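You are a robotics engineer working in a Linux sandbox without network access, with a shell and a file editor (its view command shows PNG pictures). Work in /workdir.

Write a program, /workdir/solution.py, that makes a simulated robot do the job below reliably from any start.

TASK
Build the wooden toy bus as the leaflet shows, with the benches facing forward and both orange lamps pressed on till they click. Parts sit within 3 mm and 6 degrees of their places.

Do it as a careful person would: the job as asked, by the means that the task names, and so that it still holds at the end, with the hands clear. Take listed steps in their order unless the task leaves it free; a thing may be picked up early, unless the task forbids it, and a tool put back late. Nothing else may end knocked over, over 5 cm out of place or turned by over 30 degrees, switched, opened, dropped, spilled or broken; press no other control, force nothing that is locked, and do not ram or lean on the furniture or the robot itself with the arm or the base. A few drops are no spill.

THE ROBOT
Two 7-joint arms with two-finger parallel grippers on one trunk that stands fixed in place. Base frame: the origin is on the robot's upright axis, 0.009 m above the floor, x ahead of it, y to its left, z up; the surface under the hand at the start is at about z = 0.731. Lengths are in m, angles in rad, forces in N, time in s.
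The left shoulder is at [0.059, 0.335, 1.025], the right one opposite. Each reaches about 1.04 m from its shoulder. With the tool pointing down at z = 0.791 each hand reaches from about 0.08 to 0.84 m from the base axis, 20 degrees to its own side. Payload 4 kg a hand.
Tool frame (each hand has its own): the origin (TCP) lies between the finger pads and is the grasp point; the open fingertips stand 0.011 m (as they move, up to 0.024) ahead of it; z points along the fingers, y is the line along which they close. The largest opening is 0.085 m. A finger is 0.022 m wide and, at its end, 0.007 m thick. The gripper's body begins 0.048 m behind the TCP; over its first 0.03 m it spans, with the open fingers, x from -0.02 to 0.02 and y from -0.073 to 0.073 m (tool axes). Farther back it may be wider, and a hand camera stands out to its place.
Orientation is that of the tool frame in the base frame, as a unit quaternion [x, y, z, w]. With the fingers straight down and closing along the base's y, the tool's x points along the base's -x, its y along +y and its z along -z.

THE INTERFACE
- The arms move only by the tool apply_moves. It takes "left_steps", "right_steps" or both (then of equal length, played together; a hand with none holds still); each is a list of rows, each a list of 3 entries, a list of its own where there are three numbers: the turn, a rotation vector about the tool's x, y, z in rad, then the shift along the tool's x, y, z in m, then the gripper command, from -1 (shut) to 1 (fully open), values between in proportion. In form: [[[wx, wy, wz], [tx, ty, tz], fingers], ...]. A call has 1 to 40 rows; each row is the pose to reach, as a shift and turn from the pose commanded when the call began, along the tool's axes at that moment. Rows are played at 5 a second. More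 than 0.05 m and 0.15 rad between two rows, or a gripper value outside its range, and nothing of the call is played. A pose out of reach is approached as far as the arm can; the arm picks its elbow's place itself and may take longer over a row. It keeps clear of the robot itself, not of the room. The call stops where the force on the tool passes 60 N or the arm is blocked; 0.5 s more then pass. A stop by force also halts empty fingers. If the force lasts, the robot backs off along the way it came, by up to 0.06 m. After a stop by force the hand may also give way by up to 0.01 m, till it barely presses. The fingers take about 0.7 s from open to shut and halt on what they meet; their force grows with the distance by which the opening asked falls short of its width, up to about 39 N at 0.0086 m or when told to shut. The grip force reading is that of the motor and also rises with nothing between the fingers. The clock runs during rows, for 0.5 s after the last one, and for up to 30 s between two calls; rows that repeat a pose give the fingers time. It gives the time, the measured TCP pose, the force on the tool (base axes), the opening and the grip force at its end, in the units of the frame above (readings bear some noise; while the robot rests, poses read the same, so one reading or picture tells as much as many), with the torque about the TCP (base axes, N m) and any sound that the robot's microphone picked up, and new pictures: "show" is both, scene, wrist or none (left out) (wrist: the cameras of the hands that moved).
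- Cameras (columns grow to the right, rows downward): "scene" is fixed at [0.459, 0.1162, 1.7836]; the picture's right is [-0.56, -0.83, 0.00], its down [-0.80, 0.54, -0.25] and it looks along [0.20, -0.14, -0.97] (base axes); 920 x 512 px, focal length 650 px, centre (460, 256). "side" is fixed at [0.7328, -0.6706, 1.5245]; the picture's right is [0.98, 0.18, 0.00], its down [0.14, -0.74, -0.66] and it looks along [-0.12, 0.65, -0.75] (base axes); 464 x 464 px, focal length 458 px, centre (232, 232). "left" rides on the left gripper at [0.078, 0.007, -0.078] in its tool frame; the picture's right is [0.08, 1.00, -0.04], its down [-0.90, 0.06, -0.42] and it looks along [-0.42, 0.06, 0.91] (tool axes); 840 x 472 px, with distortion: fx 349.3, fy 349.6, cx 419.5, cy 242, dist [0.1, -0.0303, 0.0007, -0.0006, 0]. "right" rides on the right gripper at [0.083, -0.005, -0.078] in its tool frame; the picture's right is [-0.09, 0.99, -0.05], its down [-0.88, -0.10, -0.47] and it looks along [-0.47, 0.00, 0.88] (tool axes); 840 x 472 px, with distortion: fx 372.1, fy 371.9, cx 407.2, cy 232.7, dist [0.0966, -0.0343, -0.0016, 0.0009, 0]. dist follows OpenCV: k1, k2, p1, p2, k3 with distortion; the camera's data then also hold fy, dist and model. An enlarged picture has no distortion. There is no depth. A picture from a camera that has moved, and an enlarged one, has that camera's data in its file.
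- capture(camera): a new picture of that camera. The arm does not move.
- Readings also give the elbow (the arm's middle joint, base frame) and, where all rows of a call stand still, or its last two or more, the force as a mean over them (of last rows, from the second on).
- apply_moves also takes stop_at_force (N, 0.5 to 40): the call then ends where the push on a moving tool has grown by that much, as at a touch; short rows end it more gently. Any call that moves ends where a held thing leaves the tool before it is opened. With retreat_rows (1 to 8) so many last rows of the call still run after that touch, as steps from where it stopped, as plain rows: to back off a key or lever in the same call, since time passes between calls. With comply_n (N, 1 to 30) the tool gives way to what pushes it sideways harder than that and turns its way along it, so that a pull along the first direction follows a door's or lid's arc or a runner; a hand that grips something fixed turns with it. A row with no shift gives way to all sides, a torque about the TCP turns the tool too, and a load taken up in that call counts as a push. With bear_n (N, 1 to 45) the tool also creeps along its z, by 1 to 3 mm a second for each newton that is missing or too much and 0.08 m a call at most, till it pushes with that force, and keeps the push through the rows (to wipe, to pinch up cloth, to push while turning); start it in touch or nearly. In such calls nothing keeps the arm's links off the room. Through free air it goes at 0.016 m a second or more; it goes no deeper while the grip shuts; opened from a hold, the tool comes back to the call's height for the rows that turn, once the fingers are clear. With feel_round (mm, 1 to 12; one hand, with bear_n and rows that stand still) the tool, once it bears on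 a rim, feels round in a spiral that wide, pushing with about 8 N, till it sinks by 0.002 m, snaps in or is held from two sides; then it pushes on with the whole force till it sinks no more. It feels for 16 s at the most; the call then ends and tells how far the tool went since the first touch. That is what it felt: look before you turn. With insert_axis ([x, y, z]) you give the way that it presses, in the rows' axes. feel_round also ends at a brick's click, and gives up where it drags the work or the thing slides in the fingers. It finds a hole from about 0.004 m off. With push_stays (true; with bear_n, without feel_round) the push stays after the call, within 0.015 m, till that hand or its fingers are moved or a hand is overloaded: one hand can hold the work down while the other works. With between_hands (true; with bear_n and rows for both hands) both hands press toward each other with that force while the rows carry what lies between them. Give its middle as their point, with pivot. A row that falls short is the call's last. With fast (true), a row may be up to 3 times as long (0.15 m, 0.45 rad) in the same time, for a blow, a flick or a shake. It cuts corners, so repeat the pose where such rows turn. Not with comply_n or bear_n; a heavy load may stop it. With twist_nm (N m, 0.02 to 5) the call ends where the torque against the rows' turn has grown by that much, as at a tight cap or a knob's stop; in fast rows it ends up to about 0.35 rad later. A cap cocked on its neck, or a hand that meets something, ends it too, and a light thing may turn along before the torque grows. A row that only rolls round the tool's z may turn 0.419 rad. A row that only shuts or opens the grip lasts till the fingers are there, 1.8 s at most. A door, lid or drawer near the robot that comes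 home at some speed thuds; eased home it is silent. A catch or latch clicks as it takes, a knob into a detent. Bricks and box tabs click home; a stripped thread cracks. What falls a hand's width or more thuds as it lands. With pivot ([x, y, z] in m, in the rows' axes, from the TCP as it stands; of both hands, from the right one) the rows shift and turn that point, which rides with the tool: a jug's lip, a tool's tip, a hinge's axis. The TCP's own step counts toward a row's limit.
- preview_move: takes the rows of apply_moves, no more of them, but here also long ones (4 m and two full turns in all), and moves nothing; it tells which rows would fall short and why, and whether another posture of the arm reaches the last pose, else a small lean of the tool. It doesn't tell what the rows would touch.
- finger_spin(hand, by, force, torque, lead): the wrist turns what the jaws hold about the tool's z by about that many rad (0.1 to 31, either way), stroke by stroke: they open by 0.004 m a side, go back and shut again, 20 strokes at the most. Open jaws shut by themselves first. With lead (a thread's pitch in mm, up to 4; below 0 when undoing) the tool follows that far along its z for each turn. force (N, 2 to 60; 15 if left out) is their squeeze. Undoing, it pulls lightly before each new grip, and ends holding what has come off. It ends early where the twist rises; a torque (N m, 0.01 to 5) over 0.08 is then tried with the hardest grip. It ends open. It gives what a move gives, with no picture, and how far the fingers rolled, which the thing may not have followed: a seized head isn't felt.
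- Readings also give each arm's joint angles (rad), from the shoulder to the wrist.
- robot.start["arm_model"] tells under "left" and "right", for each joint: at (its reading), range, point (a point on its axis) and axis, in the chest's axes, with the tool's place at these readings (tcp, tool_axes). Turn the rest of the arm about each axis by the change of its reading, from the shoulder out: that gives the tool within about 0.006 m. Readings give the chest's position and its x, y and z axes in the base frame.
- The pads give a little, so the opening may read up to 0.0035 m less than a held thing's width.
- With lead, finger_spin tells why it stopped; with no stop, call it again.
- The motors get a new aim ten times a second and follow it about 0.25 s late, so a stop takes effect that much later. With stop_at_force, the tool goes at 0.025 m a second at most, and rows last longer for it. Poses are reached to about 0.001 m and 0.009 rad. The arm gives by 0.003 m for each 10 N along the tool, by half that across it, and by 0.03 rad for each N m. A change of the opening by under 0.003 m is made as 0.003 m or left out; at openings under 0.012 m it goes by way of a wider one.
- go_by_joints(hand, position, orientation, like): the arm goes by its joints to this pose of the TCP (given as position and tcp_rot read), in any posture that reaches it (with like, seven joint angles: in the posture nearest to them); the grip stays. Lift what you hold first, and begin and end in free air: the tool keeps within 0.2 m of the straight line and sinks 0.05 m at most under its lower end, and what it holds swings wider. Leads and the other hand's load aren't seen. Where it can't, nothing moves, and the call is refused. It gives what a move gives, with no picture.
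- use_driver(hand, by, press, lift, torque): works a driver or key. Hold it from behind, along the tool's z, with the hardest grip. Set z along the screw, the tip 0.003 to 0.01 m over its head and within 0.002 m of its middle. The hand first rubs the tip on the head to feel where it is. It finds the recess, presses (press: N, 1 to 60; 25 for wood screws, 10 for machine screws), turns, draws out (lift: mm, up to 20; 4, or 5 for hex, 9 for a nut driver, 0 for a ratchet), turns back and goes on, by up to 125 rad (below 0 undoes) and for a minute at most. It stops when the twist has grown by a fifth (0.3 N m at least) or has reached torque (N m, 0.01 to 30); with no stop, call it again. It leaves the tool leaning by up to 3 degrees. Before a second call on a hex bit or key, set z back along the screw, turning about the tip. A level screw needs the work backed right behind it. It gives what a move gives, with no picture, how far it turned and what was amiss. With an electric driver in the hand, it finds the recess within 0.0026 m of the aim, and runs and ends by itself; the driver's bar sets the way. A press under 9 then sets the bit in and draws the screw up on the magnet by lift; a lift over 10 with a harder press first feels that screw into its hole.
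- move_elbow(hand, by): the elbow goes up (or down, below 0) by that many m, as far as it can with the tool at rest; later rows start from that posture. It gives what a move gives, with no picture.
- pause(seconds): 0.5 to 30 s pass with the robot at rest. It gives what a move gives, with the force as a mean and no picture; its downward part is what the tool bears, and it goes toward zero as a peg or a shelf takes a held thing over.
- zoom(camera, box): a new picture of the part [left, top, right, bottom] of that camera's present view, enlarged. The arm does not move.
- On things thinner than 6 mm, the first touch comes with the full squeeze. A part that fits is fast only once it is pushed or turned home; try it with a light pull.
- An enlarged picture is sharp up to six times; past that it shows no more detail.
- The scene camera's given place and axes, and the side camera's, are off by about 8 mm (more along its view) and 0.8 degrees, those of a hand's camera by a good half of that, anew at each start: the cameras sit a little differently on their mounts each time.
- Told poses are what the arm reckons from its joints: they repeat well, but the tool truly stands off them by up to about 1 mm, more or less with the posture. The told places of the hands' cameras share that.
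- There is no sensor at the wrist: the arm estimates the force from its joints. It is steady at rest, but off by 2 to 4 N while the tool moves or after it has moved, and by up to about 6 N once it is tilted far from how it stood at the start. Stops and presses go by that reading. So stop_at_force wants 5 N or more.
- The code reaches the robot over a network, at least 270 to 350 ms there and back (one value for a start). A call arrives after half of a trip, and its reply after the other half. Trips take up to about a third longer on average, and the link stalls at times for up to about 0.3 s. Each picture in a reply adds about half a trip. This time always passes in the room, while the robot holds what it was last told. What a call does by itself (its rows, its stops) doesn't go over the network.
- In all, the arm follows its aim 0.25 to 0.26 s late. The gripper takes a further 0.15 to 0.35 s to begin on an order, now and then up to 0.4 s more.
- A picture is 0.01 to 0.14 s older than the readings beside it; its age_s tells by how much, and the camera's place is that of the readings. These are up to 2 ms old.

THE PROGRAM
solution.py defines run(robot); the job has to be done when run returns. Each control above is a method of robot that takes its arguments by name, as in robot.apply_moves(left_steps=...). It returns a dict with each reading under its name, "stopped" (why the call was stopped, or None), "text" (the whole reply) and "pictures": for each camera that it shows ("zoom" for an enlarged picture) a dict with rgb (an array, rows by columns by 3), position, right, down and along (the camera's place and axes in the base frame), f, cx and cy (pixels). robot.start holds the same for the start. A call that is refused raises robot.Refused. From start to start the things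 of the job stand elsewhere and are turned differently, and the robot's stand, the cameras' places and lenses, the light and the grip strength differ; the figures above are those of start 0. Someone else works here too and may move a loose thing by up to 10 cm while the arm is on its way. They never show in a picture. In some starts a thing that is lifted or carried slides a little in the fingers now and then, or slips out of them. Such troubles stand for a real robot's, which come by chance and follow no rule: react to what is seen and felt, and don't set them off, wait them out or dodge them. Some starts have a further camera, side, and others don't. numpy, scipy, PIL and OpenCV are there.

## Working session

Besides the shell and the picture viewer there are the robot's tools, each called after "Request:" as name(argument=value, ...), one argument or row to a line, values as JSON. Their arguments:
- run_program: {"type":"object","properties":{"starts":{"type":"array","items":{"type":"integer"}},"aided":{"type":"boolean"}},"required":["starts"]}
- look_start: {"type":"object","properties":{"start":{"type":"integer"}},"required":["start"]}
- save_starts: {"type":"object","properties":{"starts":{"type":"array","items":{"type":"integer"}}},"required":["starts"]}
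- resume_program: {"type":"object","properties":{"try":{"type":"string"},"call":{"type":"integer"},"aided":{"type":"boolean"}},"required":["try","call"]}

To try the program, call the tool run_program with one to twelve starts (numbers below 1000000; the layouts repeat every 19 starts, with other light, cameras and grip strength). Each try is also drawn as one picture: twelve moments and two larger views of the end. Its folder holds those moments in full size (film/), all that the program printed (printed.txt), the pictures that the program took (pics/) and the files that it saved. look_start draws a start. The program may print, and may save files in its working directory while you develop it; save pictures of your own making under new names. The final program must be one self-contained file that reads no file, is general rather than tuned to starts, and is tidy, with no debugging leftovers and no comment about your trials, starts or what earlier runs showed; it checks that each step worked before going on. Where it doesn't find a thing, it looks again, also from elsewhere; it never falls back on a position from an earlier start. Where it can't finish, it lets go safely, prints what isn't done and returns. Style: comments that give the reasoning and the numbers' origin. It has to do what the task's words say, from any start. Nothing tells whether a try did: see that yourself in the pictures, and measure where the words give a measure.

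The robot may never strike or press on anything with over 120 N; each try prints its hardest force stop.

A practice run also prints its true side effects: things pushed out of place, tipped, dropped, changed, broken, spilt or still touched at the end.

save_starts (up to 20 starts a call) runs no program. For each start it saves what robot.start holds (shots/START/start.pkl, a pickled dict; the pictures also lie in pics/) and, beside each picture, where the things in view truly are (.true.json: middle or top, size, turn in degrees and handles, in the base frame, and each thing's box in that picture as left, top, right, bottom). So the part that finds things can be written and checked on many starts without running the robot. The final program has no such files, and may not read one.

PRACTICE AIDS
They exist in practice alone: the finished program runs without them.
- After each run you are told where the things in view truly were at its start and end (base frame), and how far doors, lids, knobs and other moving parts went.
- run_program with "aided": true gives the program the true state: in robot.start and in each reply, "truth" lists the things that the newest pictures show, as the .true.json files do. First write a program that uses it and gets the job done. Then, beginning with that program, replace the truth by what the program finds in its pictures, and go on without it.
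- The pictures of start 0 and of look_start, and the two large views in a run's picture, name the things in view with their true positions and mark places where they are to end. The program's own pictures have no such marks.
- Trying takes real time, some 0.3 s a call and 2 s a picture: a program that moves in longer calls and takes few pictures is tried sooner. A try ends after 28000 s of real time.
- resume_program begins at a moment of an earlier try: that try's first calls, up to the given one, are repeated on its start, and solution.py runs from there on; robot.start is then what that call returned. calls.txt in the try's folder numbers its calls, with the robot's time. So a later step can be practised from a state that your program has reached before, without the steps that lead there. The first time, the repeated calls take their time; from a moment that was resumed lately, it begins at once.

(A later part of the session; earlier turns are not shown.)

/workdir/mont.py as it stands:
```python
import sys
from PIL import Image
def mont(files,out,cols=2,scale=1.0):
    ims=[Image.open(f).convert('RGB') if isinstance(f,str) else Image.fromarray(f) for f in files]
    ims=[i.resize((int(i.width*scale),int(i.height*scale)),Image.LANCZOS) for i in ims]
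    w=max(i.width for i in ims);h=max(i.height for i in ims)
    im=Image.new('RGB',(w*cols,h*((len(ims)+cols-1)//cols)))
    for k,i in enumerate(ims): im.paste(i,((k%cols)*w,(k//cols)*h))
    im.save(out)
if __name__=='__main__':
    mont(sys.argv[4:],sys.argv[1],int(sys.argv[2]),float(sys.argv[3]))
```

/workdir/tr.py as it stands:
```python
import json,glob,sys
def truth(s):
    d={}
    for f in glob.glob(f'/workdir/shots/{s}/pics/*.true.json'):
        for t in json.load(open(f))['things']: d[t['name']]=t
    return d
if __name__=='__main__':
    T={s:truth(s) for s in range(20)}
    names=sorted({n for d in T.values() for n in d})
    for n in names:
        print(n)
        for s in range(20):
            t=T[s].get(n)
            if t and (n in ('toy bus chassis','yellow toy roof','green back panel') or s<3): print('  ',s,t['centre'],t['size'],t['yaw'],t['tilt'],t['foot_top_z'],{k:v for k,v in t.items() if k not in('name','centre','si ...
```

```bash
cd /workdir && cat src/40_arm.py src/50_workplace.py
```

```text
# ---------------------------------------------------------------------------
# The arms
# ---------------------------------------------------------------------------

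WIDEST = 0.085


class Arm:
    """One arm: its kinematics, its latest readings and its moves."""

    def __init__(self, robot, side):
        self.robot, self.side = robot, side
        start = robot.start
        model = start["arm_model"][side]
        chest = frame(np.array(start["chest axes"]).T, start["chest position"])
        self.reference = np.array(model["at"])
        self.limits = np.array(model["range"])
        self.limits[3, 0] = 0.2  # A straighter elbow adds under 4 mm of reach, and jerks.
        self.points = apply(chest, np.array(model["point"]))
        self.axes = unit(np.array(model["axis"]) @ chest[:3, :3].T)
        self.tool = chest @ frame(np.array(model["tool_axes"]).T, model["tcp"])
        self.shoulder = self.points[1]
        self.wrist = apply(inverse(self.tool), self.points[5])
        self.opening = WIDEST
        self.parked = False
        self.way_back = []
        self.read(start)
        self.aim = self.pose

    def read(self, reply):
        side = self.side
        self.reply = reply
        self.pose = frame(Rotation.from_quat(reply[side + "_tcp_rot"]).as_matrix(),
                          reply[side + "_position"])
        self.joints = np.array(reply[side + "_joint angles"])
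        self.width = reply[side + "_grip_width"]
        self.force = np.array(reply[side + "_ft_force"])

    def forward(self, joints):
        """The tool's pose, and a point and the direction of each joint's axis."""
        spin, shift, points, axes = np.eye(3), np.zeros(3), [], []
        for point, axis, angle in zip(self.points, self.axes, joints - self.reference):
            points.append(spin @ point + shift)
            axes.append(spin @ axis)
            spin = spin @ rotation(axis * angle)
            shift = points[-1] - spin @ point
        return frame(spin, shift) @ self.tool, np.array(points), np.array(axes)

    def slack(self, joints):
        return min((joints - self.limits[:, 0]).min(), (self.limits[:, 1] - joints).min())

    def stretch(self, pose):
        return length(apply(pose, self.wrist) - self.shoulder)

    def postures(self, pose):
        """Joint angles with the elbow up that reach the pose, the roomiest first."""
        upright, _, axes = self.forward(np.zeros(7))
        signs = np.sign(axes.sum(axis=1))  # Upright, the axes lie along z, y, z, y, z, y, z.
        wrist = apply(pose, self.wrist)
        bearing = np.arctan2(*(wrist - self.shoulder)[1::-1])
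        found = []
        for swivel in (0, -0.5, 0.5, -1, 1):
            joints = np.array([signs[0] * bearing, 0.7, swivel, 1.3, 0, 0, 0])
            free = [0, 1, 3]
            for _ in range(9):
                tool, points, axes = self.forward(joints)
                miss = wrist - apply(tool, self.wrist)
                if length(miss) < 0.5 * MM:
                    break
                rates = np.cross(axes[free], points[5] - points[free]).T
                joints[free] += np.clip(np.linalg.lstsq(rates, miss, rcond=1e-3)[0], -0.6, 0.6)
            else:
                continue
            spin = upright[:3, :3] @ tool[:3, :3].T @ pose[:3, :3] @ upright[:3, :3].T
            for way in (1, -1):
                roll = np.arctan2(way * spin[1, 2], way * spin[0, 2])
                bend = way * np.arccos(np.clip(spin[2, 2], -1, 1))
                last = heading(rotation(-bend * Y) @ rotation(-roll * Z) @ spin)
                found.append(np.concatenate([joints[:4], signs[4:] * (roll, bend, last)]))
        found = [joints for joints in found if self.slack(joints) > 0.1]
        return sorted(found, key=lambda q: 0.2 * abs(q[2]) + 0.1 * abs(q[4])
                      - min(self.slack(q), 0.6))

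    def rehearse(self, joints, path):
        """The postures along a path, or None where it runs into a joint's end.

        Rows move the joints as little as they can, which the pseudo-inverse reproduces.
        """
        postures = []
        for pose in path:
            before = joints
            for _ in range(2):
                tool, points, axes = self.forward(joints)
                rates = np.vstack([np.cross(axes, tool[:3, 3] - points).T, axes.T])
                joints = joints + rates.T @ np.linalg.solve(
                    rates @ rates.T + 1e-5 * np.eye(6), twist_between(tool, pose))
            if self.slack(joints) < 0.06 or np.abs(joints - before).max() > 0.6:
                return None
            postures.append(joints)
        return postures

    def play(self, path, opening=None, **options):
        """Go through the poses; False where the robot stopped or fell short."""
        if opening is not None:
            self.opening = float(np.clip(opening, 0, WIDEST))
        fingers = 2 * self.opening / WIDEST - 1
        for begin in range(0, len(path), 40):
            poses = path[begin:begin + 40]
            steps = [inverse(self.aim) @ pose for pose in poses]
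            rows = [[rotation_vector(step).tolist(), step[:3, 3].tolist(), fingers]
                    for step in steps]
            self.read(self.robot.apply_moves(**{self.side + "_steps": rows}, **options))
            # Rows count from the commanded pose, which a stop or a press moves to the tool.
            done = not self.reply["stopped"] and "out of reach" not in self.reply["text"]
            self.aim = poses[-1] if done and "bear_n" not in options else self.pose
            if not done:
                return False
        return True

    def move(self, pose, step=0.04, **options):
        return self.play(straight(self.aim, pose, step), **options)

    def set_opening(self, opening):
        """The fingers begin up to 0.75 s late, so the pose is held for five rows."""
        self.play([self.aim] * 5, opening)

    def swing(self, pose, joints):
        self.read(self.robot.go_by_joints(
            hand=self.side, position=pose[:3, 3].tolist(), like=joints.tolist(),
            orientation=Rotation.from_matrix(pose[:3, :3]).as_quat().tolist()))
        self.aim = self.pose if self.reply["stopped"] else pose
        return not self.reply["stopped"]


# ---------------------------------------------------------------------------
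# What is known of the workplace
# ---------------------------------------------------------------------------

# How a thing may differ from a guess, as standard deviations of shift and turn.
STANDING = np.diag([0.01, 0.01, 0.7 * MM, 0.003, 0.003, 0.2])
FLOATING = np.diag([0.02, 0.02, 0.03, 0.01, 0.01, 0.2])
ASKEW = np.diag([0.01, 0.01, 0.005, 0.15, 0.15, 0.2])
# A true pose agrees with a picture by 0.6 to 0.9, a wrong thing seldom by over 0.45.
SURE, LIKELY = 0.62, 0.45


def resized(body, eye, level):
    """The body that looks the same from the eye, but has its origin on that level."""
    ratio = (level - eye[2]) / (body.pose[2, 3] - eye[2])
    return Body(body.shape, frame(body.pose[:3, :3], eye + ratio * (body.pose[:3, 3] - eye)),
                ratio * body.scale)


class Workplace:
    """The table and the things on it, as last seen."""

    def __init__(self):
        self.table = 0.735  # The task gives this to about 1 cm; the hands' cameras then measure it.
        self.scale = 0.97
        self.outline = None
        self.things = {}
        self.riders = {"chassis": [], "rack": []}

    def group(self, name):
        """The name, and those of the parts that move with it."""
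        return [name, *self.riders.get(name, ())]

    def without(self, *names):
        return [body for name, body in self.things.items() if name not in names]

    def release(self, name):
        for riders in self.riders.values():
            if name in riders:
                riders.remove(name)

    def inland(self, point):
        """How far the point lies inside the table's edge."""
        return cv2.pointPolygonTest(self.outline, (float(point[0]), float(point[1])), True)

    def find_table(self, view):
        green = ndimage.binary_opening(view.paint("table") > 0.5, iterations=3)
        labels, _ = ndimage.label(ndimage.binary_closing(green, iterations=4))
        pixels = np.argwhere(labels == np.bincount(labels[labels > 0]).argmax())[::7, ::-1]
        self.outline = cv2.convexHull(np.float32(view.on_level(pixels, self.table)[:, :2]))

    def hunt(self, bodies, views, others, freedom=STANDING, count=7):
        """Look for the bodies all over the first view; the others show parts of it larger."""
        lead = bodies[0]
        places = [place for place in blobs(views[0], lead, others) if self.inland(place) > 0]
        best = 0.0, bodies
        for place in places[:count]:
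            rim = place + 1.2 * lead.radius * np.array([X, -X, Y, -Y])
            view = max(views, key=lambda view: (view.shows(rim).sum(), view.focal))
            trial = moved(bodies, frame(origin=place - lead.middle))
            score, found = locate(trial, view, others, freedom, 0.6 * lead.radius)
            if score > best[0] and view.shows(found[0].corners()).mean() > 0.6:
                best = score, found
            if best[0] > SURE + 0.1:
                break
        return best

    def find_chassis(self, view):
        """A first guess from the scene camera alone, or None."""
        level = self.table + self.scale * DECK_HEIGHT
        guess = Body(CHASSIS, frame(origin=level * Z), self.scale)
        score, (chassis,) = self.hunt([guess], [view], [], FLOATING)
        return resized(chassis, view.eye, level) if score > LIKELY else None

    def find_leaflet(self, view):
        """The tent card is where fine print is densest. It comes in sizes of its own."""
        light = view.lab()[..., 0]
        ink = np.float32(light < 0.75 * ndimage.grey_closing(light, 7)) * (
            ndimage.maximum_filter(light, 9) > np.percentile(light, 60))
        guess = Body(LEAFLET, frame(origin=self.table * Z))
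        density = ndimage.gaussian_filter(ink, 0.07 / view.grain(self.things["chassis"].middle))
        places = view.on_level(np.indices(view.size).T, guess.middle[2]).reshape(-1, 3)
        behind = places[:, 0] > self.things["chassis"].middle[0] + 0.15
        place = places[np.argmax(density.ravel() * behind)]
        pose = shifted(guess.pose, place - guess.middle)
        others, found = self.without("leaflet"), []
        for scale in np.geomspace(0.9, 1.35, 8):
            bodies = [Body(LEAFLET, pose, scale)]
            for reach, angles in ((0.18, np.linspace(-1, 1, 21)), (0.08, np.linspace(-0.2, 0.2, 9))):
                _, bodies = max(search(bodies, view, others, reach, angles), key=first)
            bodies = fit(bodies, [view], others, FLOATING, 0.025)
            found.append((agreement(bodies, [view], others), bodies[0]))
        score, leaflet = max(found, key=first)
        self.things["leaflet"] = resized(leaflet, view.eye, self.table)
        return score

    def find_rack(self, views):
        rack = Body(RACK, frame(origin=self.table * Z), self.scale)
        parts = [Body(PARTS[name].shape, frame(origin=rack.world(np.array(place) * MM)), self.scale)
                 for name, place in RACK_PLACES.items()]
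        self.riders["rack"] = list(RACK_PLACES)
        score, bodies = self.hunt([rack, *parts], views, self.without(*self.group("rack")))
        self.things.update(zip(self.group("rack"), bodies))
        return score

    def find_part(self, name, views):
        """Look for a loose part, at first on its usual side, then on the others."""
        part, best = PARTS[name], (0.0, None)
        for rest in part.rests:
            score, bodies = self.hunt([part.lying(rest, self.table, self.scale)], views, self.without(name))
            best = max(best, (score, bodies[0]), key=first)
            if best[0] > SURE:
                break
        if best[0] > LIKELY:
            self.things[name] = best[1]
        return best[0]

    def seat(self, name):
        chassis = self.things["chassis"]
        return Body(PARTS[name].shape, frame(chassis.pose[:3, :3], chassis.world(np.array(SEATS[name]) * MM)),
                    self.scale)

    def move(self, name, motion):
        for member in self.group(name):
            self.things[member], = moved([self.things[member]], motion)

    def follow(self, name, views, members=None, reach=4 * MM):
        """Refine a thing's pose from the pictures; if it is not there, look around for it.

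        Only the given members of its group are looked at. Gives the agreement.
        """
        members = members or self.group(name)
        bodies, others = [self.things[member] for member in members], self.without(*members)
        found = fit(bodies, views, others, STANDING, reach)
        score = agreement(found, views[-1:], others)
        if score < LIKELY:
            bodies, others = [self.things[member] for member in self.group(name)], self.without(*self.group(name))
            score, found = locate(bodies, views[-1], others, STANDING, min(0.11, 1.5 * bodies[0].radius))
        if score < LIKELY:
            score, found = self.hunt(bodies, views[-1:], others, count=3)
        if score >= LIKELY:
            self.move(name, found[0].pose @ inverse(bodies[0].pose))
        return score
```

```bash
cd /workdir && cat src/60_planning.py src/70_job.py
```

```text
# ---------------------------------------------------------------------------
# Planning: which hand takes a part in which grip, and on which way.
# ---------------------------------------------------------------------------

Grip = collections.namedtuple("Grip", "cost pose width")  # pose: the tool in the part's frame.
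# A route runs from the carrying height down to the grip; joints is the posture at its top.
Route = collections.namedtuple("Route", "cost body path joints opening")
Plan = collections.namedtuple("Plan", "cost arm grip pick put final")
FAR, NEAR, HOVER = -6, -3, -2  # Places on a route's path from which the camera looks.
STEEPEST = 1.1  # Leaning further than this, the hand's body comes too near the table.


@functools.cache
def grips(part, scale):
    """Each hold from all sides in steps of 15 degrees, with the camera on either side."""
    cloud, found = scale * part.shape.cloud, []
    for (point, axis, width, bite, cost), step, roll in itertools.product(part.holds, range(24), (1, -1)):
        width, ahead = width * MM * scale, rotation(axis * step * np.pi / 12) @ -(X if axis[2] else Z)
        axes = np.column_stack([np.cross(roll * axis, ahead), roll * axis, ahead])
        # What lies low on the table can only be had with the pads' ends or corners.
        for aside, depth, extra in ((0, bite, 0), (0, bite / 2, 0.5), (5, 4.5, 0.7), (-5, 4.5, 0.7),
                                    (7.5, 2, 1.5), (-7.5, 2, 1.5)):
            if width < WIDEST - 2.5 * MM:
                pose = frame(axes, np.array(point) * MM * scale
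                             - axes @ (aside * MM, 0, fingertip(width) - depth * MM))
                if hand(pose, width + 3 * MM).clearance(cloud) > 0.5 * MM:
                    found.append(Grip(cost + extra, pose, width))
    return found


class Obstacles:
    def __init__(self, place, *left_out):
        bodies = place.without(*left_out)
        points = np.vstack([body.cloud() for body in bodies])
        self.points = points[np.argsort(points[:, 2])]
        self.heights = self.points[:, 2].copy()
        self.table = place.table
        self.top = max(body.corners()[:, 2].max() for body in bodies if body.shape is not LEAFLET)

    def gaps(self, body):
        """How near each block of the body comes to any thing, up to 15 mm."""
        gaps = []
        for block in body.shape.blocks:
            corners = body.world(block.corners)
            low, high = corners.min(axis=0) - 0.015, corners.max(axis=0) + 0.015
            near = self.points[slice(*np.searchsorted(self.heights, (low[2], high[2])))]
            for axis in (1, 0):
                near = near[(near[:, axis] > low[axis]) & (near[:, axis] < high[axis])]
            gaps.append(block.distance(body.local(near)).min(initial=0.015))
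        return np.array(gaps)

    def room(self, pose, opening):
        """What the hand has to spare, beyond 1 mm at the fingers and 4 mm elsewhere."""
        body = hand(pose, opening)
        margins = np.array([MM if block.middle[2] > -0.02 else 4 * MM for block in body.shape.blocks])
        lowest = np.array([body.world(block.corners)[:, 2].min() for block in body.shape.blocks])
        if (lowest - margins).min() < self.table:
            return -1.0
        return (self.gaps(body) - margins).min()


def way_up(arm, low, lift, height):
    """Straight up by lift, then back along the tool, which keeps the place in the camera's view."""
    path = [low, shifted(low, lift * Z)]
    stretch = max(0.7, arm.stretch(path[1]))
    while len(path) < -FAR or path[-1][2, 3] < height:
        pose = shifted(path[-1], 0.03 * (-low[:3, 2] if len(path) < -FAR else Z))
        inward = unit((arm.shoulder - apply(pose, arm.wrist)) * (1, 1, 0))
        path.append(shifted(pose, 1.2 * max(0.0, arm.stretch(pose) - stretch) * inward))
    return path


def cheapest(bounds, evaluate, near_enough=0.1):
    """The cheapest result over an array's indices; none can cost less than its bound."""
    best = None
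    for index in zip(*np.unravel_index(np.argsort(bounds, axis=None), bounds.shape)):
        if bounds[index] >= (best.cost - near_enough if best else np.inf):
            break
        result = evaluate(*index)
        if result and (not best or result.cost < best.cost):
            best = result
    return best


class Station:
    """A place at which a part is taken or left, and the routes to it by arm and grip.

    The part goes straight up or down by lift, and the fingers open wider than it by spare.
    """

    def __init__(self, part, body, arms, choices, obstacles, lift, spare):
        self.arms, self.grips, self.obstacles = arms, choices, obstacles
        self.lift, self.spare, self.routes = lift, spare, {}
        self.bodies = [body.at(pose) for pose in part.alike(body.pose)]
        poses = np.array([body.pose for body in self.bodies])
        tools = poses @ np.array([grip.pose for grip in choices])[:, None]
        lowest = np.array([(apply(grip.pose, hand(np.eye(4), grip.width).shape.corners)
                            @ poses[:, 2, :3].T).min(axis=0) for grip in choices]) + poses[:, 2, 3]
        lean, slant = np.arccos(-tools[..., 2, 2].clip(-1, 1)), np.abs(tools[..., 2, 1])
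        possible = (lean < STEEPEST) & (lowest > obstacles.table + MM) & (
            slant < np.minimum(0.6, slant.min(axis=1, keepdims=True) + 0.1))
        # An upright tool, level fingers, a bent arm and little turning are surest.
        self.costs = np.zeros((len(arms), *lean.shape))
        for costs, arm in zip(self.costs, arms):
            stretch = length(tools[..., :3, :3] @ arm.wrist + tools[..., :3, 3] - arm.shoulder)
            turning = length((tools - arm.pose)[..., :3, 0])
            costs[:] = np.where(possible & (stretch < 0.727), 0.8 * lean + 2 * slant
                                + 4 * np.maximum(0, stretch - 0.66) + 0.08 * turning, np.inf)
        self.bounds = self.costs.min(axis=2)

    def route(self, a, g):
        if (a, g) not in self.routes:
            best = cheapest(self.costs[a, g], lambda i: self.trace(
                self.arms[a], self.grips[g], self.bodies[i], self.costs[a, g, i]))
            self.routes[a, g], self.bounds[a, g] = best, best.cost if best else np.inf
        return self.routes[a, g]

    def trace(self, arm, grip, body, cost):
        """The route on which hand and part stay clear and the joints in range, or None."""
        obstacles, low = self.obstacles, body.pose @ grip.pose
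        if obstacles.room(low, grip.width) < 0:
            return None
        for spare in sorted({self.spare, 0.008, 0.005}, reverse=True):
            opening = min(WIDEST, grip.width + spare)
            room = obstacles.room(low, opening)
            if room > 3 * MM:
                break
        postures = arm.postures(low) if room > 0 else []
        cost += 60 * max(0, 5 * MM - room) + 25 * (grip.width + self.spare - opening)
        height = obstacles.top + 0.03 + low[2, 3] - body.corners()[:, 2].min()
        for extra in (0, 0.03, 0.08) if postures else ():
            path = way_up(arm, low, self.lift + extra, height)
            rows = straight(low, path[1]) + path[2:]
            passed = next(filter(None, (arm.rehearse(joints, rows) for joints in postures[:3])), None)
            # The wrist keeps away from the robot's chest, which ends at x = 0.15.
            if passed and all(apply(pose, arm.wrist)[0] > 0.25 and obstacles.room(pose, opening) > 0
                              and obstacles.gaps(body.at(pose @ inverse(grip.pose))).min() > 2 * MM
                              for pose in path[1:]):
                cost += 4 * extra + max(0, 0.45 - min(map(arm.slack, passed)))
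                return Route(cost, body, path[::-1], passed[-1], opening)
        return None


def connect(start, end, final):
    """The best plan from one station to the other, or None."""
    prices = np.add.outer([0.15 * arm.parked for arm in start.arms], [grip.cost for grip in start.grips])

    def evaluate(a, g):
        put = end.route(a, g)
        pick = put and start.route(a, g)
        return pick and Plan(prices[a, g] + pick.cost + put.cost, start.arms[a], start.grips[g],
                             pick, put, final)

    return cheapest(prices + start.bounds + end.bounds, evaluate)


def free_spots(place, part, obstacles, goal):
    """Places on the table with room for the part and the hand, those nearest the goal first."""
    grid = np.array(list(itertools.product(np.arange(0.3, 0.9, 0.02), np.arange(-0.7, 0.7, 0.02))))
    room = cKDTree(obstacles.points[::3, :2]).query(grid)[0] - part.shape.radius
    spots = []
    for i in np.argsort(length(grid - goal[:2]) - 3 * np.minimum(room, 0.05)):
        if (room[i] > 0.012 and place.inland(grid[i]) > 0.05 + part.shape.radius / 2
                and all(length(grid[i] - spot) > 0.06 for spot in spots)):
            spots.append(grid[i])
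            yield grid[i]


def plan_move(place, arms, name, seat):
    """Take the part to its seat; failing that, to where it can be gripped anew."""
    part, body, obstacles = PARTS[name], place.things[name], Obstacles(place, name)

    def station(body, lift, spare):
        return Station(part, body, arms, grips(part, place.scale), obstacles, lift, spare)

    # A lift of 20 mm frees a part from the rack; 8 mm a side leave the fingers room for errors.
    source = station(body, max(0.02, part.depth + 0.008 - length(body.middle - seat.middle)), 0.016)
    target = station(seat, part.depth + 0.008, 0.008)
    plan = connect(source, target, True)
    if plan:
        return plan
    shoulders = []
    for end, verb in ((source, "take"), (target, "seat")):
        if not [index for index in np.argwhere(np.isfinite(end.bounds)) if end.route(*index)]:
            raise Setback(f"no grip can {verb} the {name}")
        shoulders.append(arms[end.bounds.min(axis=1).argmin()].shoulder)

    def relay(stop):
        there = connect(source, stop, False)
        onward = there and connect(stop, target, True)
        return onward and there._replace(cost=there.cost + onward.cost)

    goal = np.mean(shoulders, axis=0) + 0.42 * X
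    for spot in itertools.islice(free_spots(place, part, obstacles, goal), 15):
        bodies = [part.lying(rest, place.table, place.scale) for rest in part.rests]
        stops = [station(*moved([body], about(body.middle, np.array([*(spot - body.middle[:2]), 0, 0, 0, angle]))),
                         0.02, 0.016) for body in bodies for angle in np.arange(8) * np.pi / 4]
        plan = cheapest(np.array([(source.bounds + stop.bounds).min() + (stop.bounds + target.bounds).min()
                                  for stop in stops]), lambda i: relay(stops[i]), 0.4)
        if plan:
            return plan
    raise Setback(f"there is no way to bring the {name} to its seat")


# ---------------------------------------------------------------------------
# The job
# ---------------------------------------------------------------------------

def downward(yaw, origin=(0, 0, 0)):
    return frame(rotation(yaw * Z) @ np.diag([-1.0, 1, -1]), origin)


def nearest_alike(part, pose, other):
    """Of the part's like positions at pose, the one that is turned least from the other."""
    if part.turns > 2:
        return pose @ turn(heading(inverse(pose) @ other) * Z)
    return max(part.alike(pose), key=lambda like: like[:3, 0] @ other[:3, 0])


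class Builder:
    def __init__(self, robot):
        self.arms = [Arm(robot, side) for side in ("left", "right")]
        self.cameras = {arm: Camera(robot, arm.side, arm) for arm in self.arms}
        self.scene = Camera(robot, "scene")
        self.place = Workplace()

    # -- Getting about --

    def park(self, arm):
        """Beside its shoulder, an arm is out of the other's way and of the scene camera's."""
        if not arm.parked:
            pose = downward(3.0, (0.25, 0.6, 1.05)) if arm.side == "left" else downward(1.5, (0.25, -0.6, 1.05))
            self.travel(arm, pose, arm.postures(pose)[0])
            arm.parked = True

    def travel(self, arm, pose, joints):
        """Go at carrying height: straight if that ends in the wanted posture, else by joints."""
        rows = straight(arm.aim, pose)
        passed = arm.rehearse(arm.joints, rows)
        direct = passed and np.abs(passed[-1] - joints).max() < 0.3
        if not (arm.play(rows) if direct else arm.swing(pose, joints)):
            raise Setback(f"the {arm.side} arm was stopped: {arm.reply['stopped']}")

    def send(self, arm, pose, joints):
        """Only one arm works at a time."""
        for other in self.arms:
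            if other is not arm:
                self.park(other)
        arm.parked = False
        self.travel(arm, pose, joints)

    def descend(self, arm, route, stage, opening=None):
        """Go down the route to that stage, joining it on the way if the hand is close to it."""
        path = route.path[:stage + 1]
        offsets = np.array([twist_between(arm.aim, pose) for pose in path])
        nearest = length(offsets[:, :3]).argmin()
        rows = straight(arm.aim, path[nearest]) + path[nearest + 1:]
        if (length(offsets[nearest, :3]) > 0.04 or length(offsets[nearest, 3:]) > 0.3
                or not arm.rehearse(arm.joints, rows + route.path[stage + 1:])):
            self.rise(arm)
            self.send(arm, path[0], route.joints)
            rows = path
        if opening is not None and abs(opening - arm.opening) > MM:
            rows += path[-1:] * (6 - len(rows))
        arm.way_back = path[::-1]
        if not arm.play(rows, opening):
            raise Setback(f"the {arm.side} arm was stopped: {arm.reply['stopped']}")

    def rise(self, arm):
        """Go back up the route on which the hand came down."""
        higher = [pose for pose in arm.way_back if pose[2, 3] > arm.aim[2, 3] + 5 * MM]
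        if higher and not arm.play(straight(arm.aim, higher[0], 0.01) + higher[1:]):
            raise Setback(f"the {arm.side} arm was stopped: {arm.reply['stopped']}")
        arm.way_back = []

    def look_from(self, arm, point, distance, yaw, lean):
        """Aim the hand's camera at the point; False if the arm cannot."""
        bearing = np.arctan2(*(point - arm.shoulder)[1::-1])
        axes = turn(bearing * Z) @ turn(-lean * Y) @ downward(yaw)
        # A little above the picture's middle, the fingers are out of the way.
        pose = shifted(axes, point - apply(axes @ self.cameras[arm].carried, distance * (Z - 0.13 * Y)))
        postures = arm.postures(pose)
        if not postures or apply(pose, arm.wrist)[0] < 0.2:
            return False
        self.rise(arm)
        self.send(arm, pose, postures[0])
        return True

    # -- Looking --

    def get_bearings(self):
        """Measure the table's height, the kit's size and the cameras' errors on the chassis."""
        place = self.place
        for arm in self.arms:
            self.park(arm)
        view = self.scene.shoot()
        place.find_table(view)
        chassis = place.things["chassis"] = place.find_chassis(view)
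        if chassis is None:
            raise Setback("the chassis is not to be seen")
        place.find_leaflet(view)
        paper = view.sample(view.rgb, view.skin(place.things["leaflet"], [])[0])
        self.scene.balance(np.percentile(paper, 70, axis=0), np.ones(3))
        view = self.scene.shoot()
        sightings = [(self.scene, view, chassis)]
        for arm in self.arms[::-1]:
            camera, views = self.cameras[arm], []
            # Only views that differ in distance, turn and lean tell the errors apart.
            for distance, yaw, leans in ((0.38, 1.5, (0.3, 0.1, 0.5)), (0.27, 3.1, (0.1, 0.3)),
                                         (0.34, 4.6, (0.65, 0.45, 0.2))):
                if any(self.look_from(arm, chassis.middle, distance, yaw, lean) for lean in leans):
                    views.append(camera.shoot())
            camera.balance(table_colour(views), table_colour([view]))
            for seen in views:
                score, (found,) = locate([chassis], seen, [], FLOATING, 0.05)
                if score > LIKELY:
                    sightings.append((camera, seen, found))
        chassis = place.things["chassis"] = calibrate(sightings)
        place.scale, place.table = chassis.scale, chassis.pose[2, 3] - chassis.scale * DECK_HEIGHT
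        place.find_table(view)
        place.find_leaflet(view)

    def survey(self):
        """With the arms out of the way, find all things anew in the scene camera."""
        place = self.place
        for arm in self.arms:
            self.rise(arm)
            self.park(arm)
        views = self.scene.overview()
        place.follow("chassis", views[:1])
        if "rack" in place.things:
            place.follow("rack", views[:1])
        else:
            place.find_rack(views)
        loose = [name for name in PARTS if name not in place.group("chassis") + place.group("rack")]
        for name in loose:
            if name in place.things:
                others = place.without(name)
                found = fit([place.things[name]], views[1:], others, STANDING, 6 * MM)
                if agreement(found, views[1:], others) < SURE:
                    del place.things[name]
        # Large and gaudy things first: what is found cannot be mistaken for another thing.
        for name in sorted(loose, key=lambda name: ("green" in name, -PARTS[name].shape.radius)):
            if name not in place.things:
                place.find_part(name, views)

    def sweep(self, name):
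        """Search the table with the hands' cameras, which see it without glare."""
        for y, x in itertools.product((0.0, -0.3, -0.55, 0.3, 0.55), (0.5, 0.75)):
            arm = self.arms[y <= 0]
            if any(self.look_from(arm, np.array([x, y, self.place.table]), 0.4, 3.1, lean)
                   for lean in (0.1, 0.4, 0.7)):
                if self.place.find_part(name, [self.cameras[arm].shoot()]) > SURE:
                    return
        if name not in self.place.things:
            raise Setback(f"the {name} is nowhere to be seen")

    def sight(self, arm, name):
        """Find a part from above it, and whatever has been moved around it."""
        place, camera = self.place, self.cameras[arm]
        body = place.things[name]
        wide = camera.shoot()
        if name in place.riders["rack"]:
            place.follow("rack", [wide], reach=8 * MM)
            body = place.things[name]
        view = camera.shoot(np.vstack([body.corners() + 0.015 * way for way in (X, -X, Y, -Y)]))
        others = place.without(name)
        score, (found,) = locate([body], view, others, STANDING, 0.012)
        if score > LIKELY:
            place.things[name] = found
            return view
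        del place.things[name]
        place.release(name)
        if place.find_part(name, [wide]) < LIKELY:
            raise Setback(f"the {name} is not where it was")
        return wide

    def measure_grip(self, arm, name, held, view):
        """Where the part truly sits in the fingers; the pads leave it three ways to slide."""
        body, axes = Body(PARTS[name].shape, arm.pose @ held, self.place.scale), arm.pose[:3, :3]
        freedom = np.kron(np.eye(2), axes)
        freedom[:3, 3:] = np.cross(axes.T, body.middle - apply(arm.pose, 0.012 * Z)).T
        freedom = freedom * (2 * MM, 0.5 * MM, 2 * MM, 0.01, 0.06, 0.01)
        others = self.place.without(name)
        found = fit([body], [view], others, freedom, 4 * MM)
        score = agreement(found, [view], others)
        self.place.things[name] = found[0]
        return inverse(arm.pose) @ found[0].pose, score

    def measure_bus(self, name, views):
        """Place the bus by what lies around the part's seat."""
        place, seat = self.place, self.place.seat(name)
        base = "roof" if SEATS[name][2] == ROOF_TOP else "chassis"
        members = [base] + [rider for rider in place.riders["chassis"]
                            if name == "roof" and rider in ("back panel", "windscreen")]
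        if place.follow("chassis", views, members) < LIKELY:
            raise Setback("the bus is not where it was")

    # -- Handling --

    def pick(self, name):
        """Take the part; gives the plan by which it was taken."""
        place = self.place
        plan = plan_move(place, self.arms, name, place.seat(name))
        for _ in range(4):
            arm = plan.arm
            self.descend(arm, plan.pick, FAR, plan.pick.opening)
            far = self.sight(arm, name)
            plan = plan_move(place, self.arms, name, place.seat(name))
            change = twist_between(arm.aim, plan.pick.path[FAR])
            if plan.arm is arm and length(change[:3]) < 0.03 and length(change[3:]) < 0.25:
                break
        else:
            raise Setback(f"the {name} is never seen twice in one place")
        self.descend(arm, plan.pick, NEAR, plan.pick.opening)
        body, others = plan.pick.body, place.without(name)
        near = self.cameras[arm].shoot(body.corners())
        found, = fit([body], [far, near], others, STANDING, 3 * MM)
        if agreement([found], [near], others) < LIKELY - 0.1:
            raise Setback(f"the {name} is not where it was")
        place.things[name] = found
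        low = found.pose @ plan.grip.pose
        floor = hand(low, plan.grip.width).corners()[:, 2].min() - place.table
        low = shifted(low, max(0, MM - floor) * Z)
        hover = shifted(low, plan.pick.path[HOVER][:3, 3] - plan.pick.path[-1][:3, 3])
        if not arm.play(straight(arm.aim, hover, 0.005) + straight(hover, low, 0.005), stop_at_force=10):
            raise Setback(f"the fingers met something at the {name}")
        arm.set_opening(0)
        if abs(arm.width - plan.grip.width) > 4 * MM:
            arm.set_opening(plan.pick.opening)
            raise Setback(f"the fingers did not close on the {name} as they should")
        place.release(name)
        if not arm.move(hover, 0.006):
            raise Setback(f"the {name} could not be lifted: {arm.reply['stopped']}")
        self.rise(arm)
        return plan

    def let_go(self, arm, route):
        arm.set_opening(max(route.opening, 0.0125))
        start = arm.aim
        arm.play(straight(start, shifted(start, (route.path[HOVER][2, 3] - start[2, 3]) * Z), 0.008))

    def set_down(self, name, plan):
        """Stand the part on the table for a better grip."""
        arm, route = plan.arm, plan.put
        self.descend(arm, route, HOVER)
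        held = inverse(plan.grip.pose)
        view = self.cameras[arm].shoot(route.body.at(arm.pose @ held).corners())
        held, _ = self.measure_grip(arm, name, held, view)
        low = route.body.pose @ inverse(held)
        above = shifted(low, 0.008 * Z)
        arm.play(straight(arm.aim, above, 0.005) + straight(above, low, 1.5 * MM), stop_at_force=7)
        self.let_go(arm, route)
        self.place.things[name] = route.body
        self.rise(arm)

    def insert(self, name, plan):
        """Line the part up over its seat in one picture, and lower it by feel."""
        place, part, arm, route = self.place, PARTS[name], plan.arm, plan.put
        camera, held = self.cameras[arm], inverse(plan.grip.pose)
        self.descend(arm, route, FAR)
        far = camera.shoot()
        held, _ = self.measure_grip(arm, name, held, far)
        far.blinds.append(place.things.pop(name))
        self.measure_bus(name, [far])
        seat = nearest_alike(part, place.seat(name).pose, route.body.pose)
        low = seat @ inverse(held)
        route = route._replace(path=[shifted(frame(low[:3, :3], pose[:3, 3]), low[:3, 3] - route.path[-1][:3, 3])
                                     for pose in route.path])
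        self.descend(arm, route, HOVER)
        arm.move(shifted(low, (part.depth * place.scale + 0.006) * Z), 0.01)
        near = camera.shoot()
        held, _ = self.measure_grip(arm, name, held, near)
        near.blinds.append(place.things.pop(name))
        self.measure_bus(name, [far, near])
        low = nearest_alike(part, place.seat(name).pose, seat) @ inverse(held)
        above = shifted(low, (part.depth * place.scale + 0.004) * Z)
        arm.play([above, above] + straight(above, low, 1.5 * MM), stop_at_force=8)
        if arm.pose[2, 3] - low[2, 3] > 1.5 * MM and part is not LAMP:
            arm.play([arm.aim] * 10, bear_n=8, feel_round=3, insert_axis=(-arm.aim[2, :3]).tolist())
        self.let_go(arm, route)
        place.things[name] = place.seat(name)
        return route

    def press(self, name):
        place = self.place
        arm = next(arm for arm in self.arms if not arm.parked)
        top = place.seat(name).world(22.6 * MM * Z)
        bearing = np.arctan2(*(top - arm.shoulder)[1::-1])
        low = downward(bearing + 3, top + fingertip(0) * Z)
        high = shifted(low, 0.14 * Z)
        self.rise(arm)
        self.send(arm, high, arm.postures(high)[0])
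        arm.play(straight(high, shifted(low, 0.015 * Z), 0.02), 0)
        self.cameras[arm].shoot()
        for force in (8, 15, 25, 35, 45):
            arm.play([arm.aim] * 10, bear_n=force)
            print("press", force, (arm.pose[:3, 3] - low[:3, 3]) / MM, arm.force)
            if "click" in arm.reply["text"]:
                break
        arm.move(high, 0.02)

    def inspect(self, arm, name, route):
        place, views = self.place, []
        for stage in (NEAR, FAR):
            arm.move(route.path[stage], 0.03)
            views.append(self.cameras[arm].shoot())
        self.measure_bus(name, views)
        seat, others = place.seat(name), place.without(name)
        found, = fit([seat], views, others, ASKEW, 4 * MM)
        return twist_between(seat.pose, found.pose), agreement([found], views, others)

    def mount(self, name):
        place = self.place
        for _ in range(6):
            try:
                if name not in place.things:
                    self.sweep(name)
                plan = self.pick(name)
                if not plan.final:
                    self.set_down(name, plan)
                    continue
                route = self.insert(name, plan)
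                self.inspect(plan.arm, name, route)
                place.things[name] = place.seat(name)
                place.riders["chassis"].append(name)
                if PARTS[name] is LAMP:
                    self.press(name)
                return True
            except Setback as setback:
                print(f"Looking again: {setback}.")
                self.survey()
        return False


def run(robot):
    builder = Builder(robot)
    builder.get_bearings()
    builder.survey()
    for name in SEATS:
        builder.mount(name)
```

```bash
cd /workdir && cat dev/debug.py dev/hooks.py dev/lib.py dev/pl.py && ls runs && cat runs/007_start8/printed.txt | tail -60
```

```text
# ======== dev wrapper ========
import pickle,time,sys,os
np.set_printoptions(precision=1,suppress=True,linewidth=200)
D=type('D',(),{})();D.n=0;D.t=0;D.k=0;D.truth={};D.b=None
def log(*a): print(f'[{D.n} {D.t:.0f}s]',*a,flush=True)
class Spy:
    def __init__(s,r): s.r=r;s.start=r.start;s.Refused=r.Refused
    def __getattr__(s,n):
        def f(**k):
            try: r=getattr(s.r,n)(**k)
            except s.Refused as e: log('REFUSED',n,e);raise
            D.n+=1;D.t=r.get('t',D.t)
            for t in r.get('truth',[]): D.truth[t['name']]=t
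            if n not in('zoom','capture'):
                x=[l for l in r['text'].split('\n') if l.strip() and not l.startswith(('t:','left_','right_','chest'))]
                if r['stopped'] or len(x)>1 or 'bear_n' in k or D.n<4: log('  >',n,{a:b for a,b in k.items() if a in('bear_n','feel_round','stop_at_force')},' / '.join(x)[:330])
            return r
        return f
def wrap(owner,name,after):
    g=globals();f=g[name] if owner is None else getattr(owner,name)
    def w(*a,**k):
        t=time.time();r=f(*a,**k);D.dt=time.time()-t;after(r,*a,**k);return r
    if owner is None: g[name]=w
    else: setattr(owner,name,w)
def snap(tag,v,bodies,others=()):
    im=np.uint8(np.clip(v.rgb*255,0,255));raw=cv2.imencode('.jpg',im[...,::-1],[1,97,cv2.IMWRITE_JPEG_SAMPLING_FACTOR,cv2.IMWRITE_JPEG_SAMPLING_FACTOR_444])[1];D.k+=1
    P=D.b.place;nm=lambda b:next((n for n,p in PARTS.items() if p.shape is b.shape),None) or {id(CHASSIS):'chassis',id(RACK):'rack',id(LEAFLET):'leaflet'}.get(id(b.shape),round(b.shape.blocks[0].corners[:,1].min()*2,4))
    ser=lambda B:[(nm(b),b.pose,b.scale) for b in B]
    with open('snaps.pkl','ab') as f: pickle.dump(dict(k=D.k,n=D.n,tag=tag,jpg=raw,pose=v.pose,f=v.focal,c=v.centre,bodies=ser(bodies),others=ser(others),blinds=ser(v.blinds),table=P.table),f)
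    return f'#{D.k}'
def ln(p): return round(np.degrees(np.arccos(np.clip(-p[2,2],-1,1))))
def tw(a,b): return twist_between(a,b)*1e3
wrap(None,'plan_move',lambda P,pl,arms,n,*a:log('plan',n,P.arm.side,f'{P.cost:.1f} w{P.grip.width*1e3:.0f} o{P.pick.opening*1e3:.0f} lean {ln(P.pick.path[-1])}/{ln(P.put.path[-1])}','' if P.final else 'RELAY',f'{D.dt:.0f}s'))
wrap(None,'calibrate',lambda b,S:log('calib',len(S),round(b.scale,4),b.pose[:3,3]*1e3,round(b.pose[2,3]-b.scale*DECK_HEIGHT,4),[round(float(agreement([b],[s[1]],[])),2) for s in S]))
wrap(Workplace,'find_part',lambda r,w,n,V:(r<.68 or len(V)==1 or D.n>30) and log('find',n,f'{r:.2f}',w.things[n].middle*1e3 if n in w.things else '',snap('find '+n,V[0],[w.things[n]] if n in w.things else [],w.without(n))))
wrap(Builder,'survey',lambda r,b:log('survey done',f'{D.dt:.0f}s'))
wrap(Builder,'sight',lambda v,b,arm,n:log(' sight',f'{agreement([b.place.things[n]],[v],b.place.without(n)):.2f}',snap('sight '+n,v,[b.place.things[n]],b.place.without(n))))
wrap(Builder,'pick',lambda P,b,n:log(' picked width',round(P.arm.width*1e3,1),round(P.grip.width*1e3,1)))
wrap(Builder,'measure_grip',lambda r,b,arm,n,held,v:log(' grip',tw(np.eye(4),r[0]@inverse(held)),f'{r[1]:.2f}',snap('grip '+n,v,[b.place.things[n]],b.place.without(n))))
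_follow=Workplace.follow
def follow(w,n,V,members=None,**k):
    m=members or w.group(n);old=w.things[m[0]].pose;r=_follow(w,n,V,members,**k)
    log(' follow',m[0],tw(old,w.things[m[0]].pose),f'{r:.2f}',snap('follow '+n,V[-1],[w.things[x] for x in m],w.without(*m)));return r
Workplace.follow=follow
wrap(Builder,'inspect',lambda r,b,arm,n,*a:log(' INSPECT',n,r[0]*1e3,f'{r[1]:.2f}'))
wrap(Arm,'play',lambda r,arm,path,*a,**k:('stop_at_force' in k or 'bear_n' in k) and log('  guarded',r,tw(path[-1],arm.pose),arm.force))
_init=Builder.__init__
def init(s,r): _init(s,r);D.b=s
Builder.__init__=init
_run=run
def run(robot): _run(Spy(robot))
import os
os.environ["OPENBLAS_NUM_THREADS"]="1"
import glob,pickle,sys,os
sys.path.insert(0,'/workdir')
for f in sorted(glob.glob('/workdir/src/*.py')): exec(compile(open(f).read(),f,'exec'))
from tr import truth
from mont import mont
np.set_printoptions(precision=2,suppress=True,linewidth=200)
def rectify(v,pose,xr,yr,ppm=4,ax=(0,1),grid=10):
    xs=np.arange(xr[0],xr[1],1/ppm);ys=np.arange(yr[1],yr[0],-1/ppm)
    P=np.zeros((len(ys),len(xs),3));P[...,ax[0]]=xs*MM;P[...,ax[1]]=ys[:,None]*MM
    im=u8(v.sample(v.rgb,apply(pose,P)));o=im.copy()
    if grid:
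        for x in range(-400,400,grid):
            u=int(round((x-xr[0])*ppm));cv2.line(o,(u,0),(u,len(ys)),(255,255,255) if x else (0,255,255),1)
            w=int(round((yr[1]-x)*ppm));cv2.line(o,(0,w),(len(xs),w),(255,255,255) if x else (0,255,255),1)
        im=cv2.addWeighted(im,.7,o,.3,0)
        for x in range(-400,400,2*grid):
            cv2.putText(im,str(x),(int((x-xr[0])*ppm)-8,10),0,.35,(255,255,0));cv2.putText(im,str(x),(0,int((yr[1]-x)*ppm)+3),0,.35,(255,255,0))
    return im
def overlay(v,bodies,others=(),im=None):
    im=u8(v.rgb) if im is None else im
    for b in bodies:
        p,a,bold=v.edges(b,[*others,*bodies]);bold=bold>.5
        for u,bo in zip(v.project(p),bold):
            if abs(u).max()<5000: cv2.circle(im,(int(u[0]*8),int(u[1]*8)),7,(0,255,255) if bo else (255,0,255),-1,cv2.LINE_AA,3)
    return im
def tool(r,side): return frame(Rotation.from_quat(r[side+'_tcp_rot']).as_matrix(),r[side+'_position'])

def u8(x): return np.uint8(np.clip(x*255,0,255))
def mkview(p,mount=np.eye(4),gain=None):
    im=p['rgb'].reshape(-1,3)[::7].astype(float);g=(im[:,1]>im[:,0]*1.02)&(im[:,1]>im[:,2])
    if gain is None: gain=1.
    return View(np.clip(p['rgb']*gain/255,0,1).astype(np.float32),camera_pose(p)@mount,p['f'],np.array([p['cx'],p['cy']])-.5)
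TN={'chassis':'toy bus chassis','bonnet':'blue toy bonnet','back panel':'green back panel','windscreen':'white windscreen frame','ladder':'orange toy ladder','grille':'silver toy grille','sign':'red roof sign','roof':'yellow toy roof','drum':'red toy drum','trunk':'brown toy trunk','bale':'toy coffee bale','churn':'silver toy churn',**{c+' bench':c+' toy bench' for c in('red','green','blue','yellow')}}
class FakeCam:
    def __init__(s,n): s.name=n;s.arm=n!='scene';s.mount=np.eye(4);s.doubt=np.repeat([0.008,0.014],3)*(1 if n=='scene' else .6)
def lean(pose): return np.arccos(np.clip(-pose[2, 2], -1, 1))
from lib import *
import time,types
def world(s,rng=None):
    T=truth(s);w=Workplace();k=w.scale=T['toy bus chassis']['size'][0]/.286;z=w.table=T['yellow toy roof']['foot_top_z'][0]
    def body(sh,t,zz,dy=0):
        b=Body(sh,turn(np.radians(t['yaw']+dy)*Z,[0,0,zz]),k);return b.at(shifted(b.pose,(t['centre']-b.middle)*[1,1,0]))
    c=w.things['chassis']=body(CHASSIS,T[TN['chassis']],z+k*DECK_HEIGHT)
    t=T[TN['ladder']];r=w.things['rack']=body(RACK,t,z,90)
    for n,p in RACK_PLACES.items(): w.things[n]=Body(PARTS[n].shape,frame(r.pose[:3,:3],r.world(np.array(p)*MM)),k)
    for n in PARTS:
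        if n not in w.things and TN.get(n) in T:
            t=T[TN[n]];e=np.ptp(PARTS[n].shape.corners,axis=0);w.things[n]=body(PARTS[n].shape,t,z,(90 if (t['size'][0]>t['size'][1])!=(e[0]>e[1]) else 0)+(rng.uniform(0,360) if rng and n!='roof' else 0))
    x=min(b.middle[0] for b in w.things.values())-.05;w.outline=np.float32([[x,-.8],[1.1,-.8],[1.1,.8],[x,.8]])[:,None]
    g=np.random.default_rng(s)
    for n in('left lamp','right lamp'):
        while 1:
            b=LAMP.lying(X,z,k);b=b.at(turn(g.uniform(0,6.3)*Z,[g.uniform(x+.05,.85),g.uniform(-.55,0),0])@b.pose)
            if Obstacles(w).gaps(b).min()>.014: break
        w.things[n]=b
    rob=types.SimpleNamespace(start=pickle.load(open(f'shots/{s}/start.pkl','rb')))
    return w,[Arm(rob,'left'),Arm(rob,'right')]
if __name__=='__main__':
  for s in map(int,sys.argv[1:]):
    w,arms=world(s);c=w.things['chassis'];out=[];t0=time.time()
    for n,p in SEATS.items():
        seat=Body(PARTS[n].shape,frame(c.pose[:3,:3],c.world(np.array(p)*MM)),w.scale);t1=time.time()
        if n in w.things:
            try:
                P=plan_move(w,arms,n,seat);o=f"{P.arm.side[0]}{P.cost:.1f} w{P.grip.width*1e3:.0f} {np.degrees(lean(P.pick.path[-1])):.0f}/{np.degrees(lean(P.put.path[-1])):.0f}"+('' if P.final else ' RELAY')
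                if P.cost>.9 or not P.final or time.time()-t1>5: out.append(f'{n}: {o} {time.time()-t1:.0f}s')
            except Setback as e: out.append('FAIL '+str(e))
        w.things[n]=seat
    print(s,round(time.time()-t0),' | '.join(out),flush=True)
002_start2
003_start2
004_start9
005_start9
006_start100
006_start101
006_start102
006_start103
006_start104
006_start95
006_start96
006_start97
006_start98
006_start99
007_start8
[1 5s]   > go_by_joints {} 
[2 15s]   > go_by_joints {} 
[17 64s] calib 7 0.9881 [568.2   2.4 778.2] 0.7348 [0.7, 0.81, 0.83, 0.84, 0.81, 0.81, 0.82]
[23 76s]  follow chassis [ 0.2 -0.  -0.1 -1.6 -0.5  0.8] 0.70 #1
[23 76s] find yellow bench 0.66 [480.9 -47.5 757.5] #2
[23 76s] find left lamp 0.67 [ 518.9 -168.6  742.6] #3
[23 76s] find right lamp 0.64 [ 755.6 -205.2  742.6] #4
[23 76s] survey done 27s
[23 76s] plan green bench left 1.0 w9 o25 lean 15/15  1s
[27 104s]  sight 0.89 #5
[27 104s] plan green bench left 0.8 w9 o25 lean 15/15  0s
[30 111s]   guarded True [-0.2  0.4  0.  -0.8 -3.7  2.9] [0.6 0.1 3.7]
[33 117s]  picked width 8.8 8.9
[33 117s] REFUSED go_by_joints it found no way there; nothing moved
Traceback (most recent call last):
  File "solution.py", line 1725, in run
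    def run(robot): _run(Spy(robot))
                    ~~~~^^^^^^^^^^^^
  File "solution.py", line 1672, in run
    builder.mount(name)
    ~~~~~~~~~~~~~^^^^^^
  File "solution.py", line 1654, in mount
    route = self.insert(name, plan)
  File "solution.py", line 1592, in insert
    self.descend(arm, route, FAR)
    ~~~~~~~~~~~~^^^^^^^^^^^^^^^^^
  File "solution.py", line 1392, in descend
    self.send(arm, path[0], route.joints)
    ~~~~~~~~~^^^^^^^^^^^^^^^^^^^^^^^^^^^^
  File "solution.py", line 1381, in send
    self.travel(arm, pose, joints)
    ~~~~~~~~~~~^^^^^^^^^^^^^^^^^^^
  File "solution.py", line 1372, in travel
    if not (arm.play(rows) if direct else arm.swing(pose, joints)):
                                          ~~~~~~~~~^^^^^^^^^^^^^^
  File "solution.py", line 980, in swing
    self.read(self.robot.go_by_joints(
              ~~~~~~~~~~~~~~~~~~~~~~~^
  File "solution.py", line 1684, in f
    try: r=getattr(s.r,n)(**k)
           ~~~~~~~~~~~~~~^^^^^
Refused: it found no way there; nothing moved
```

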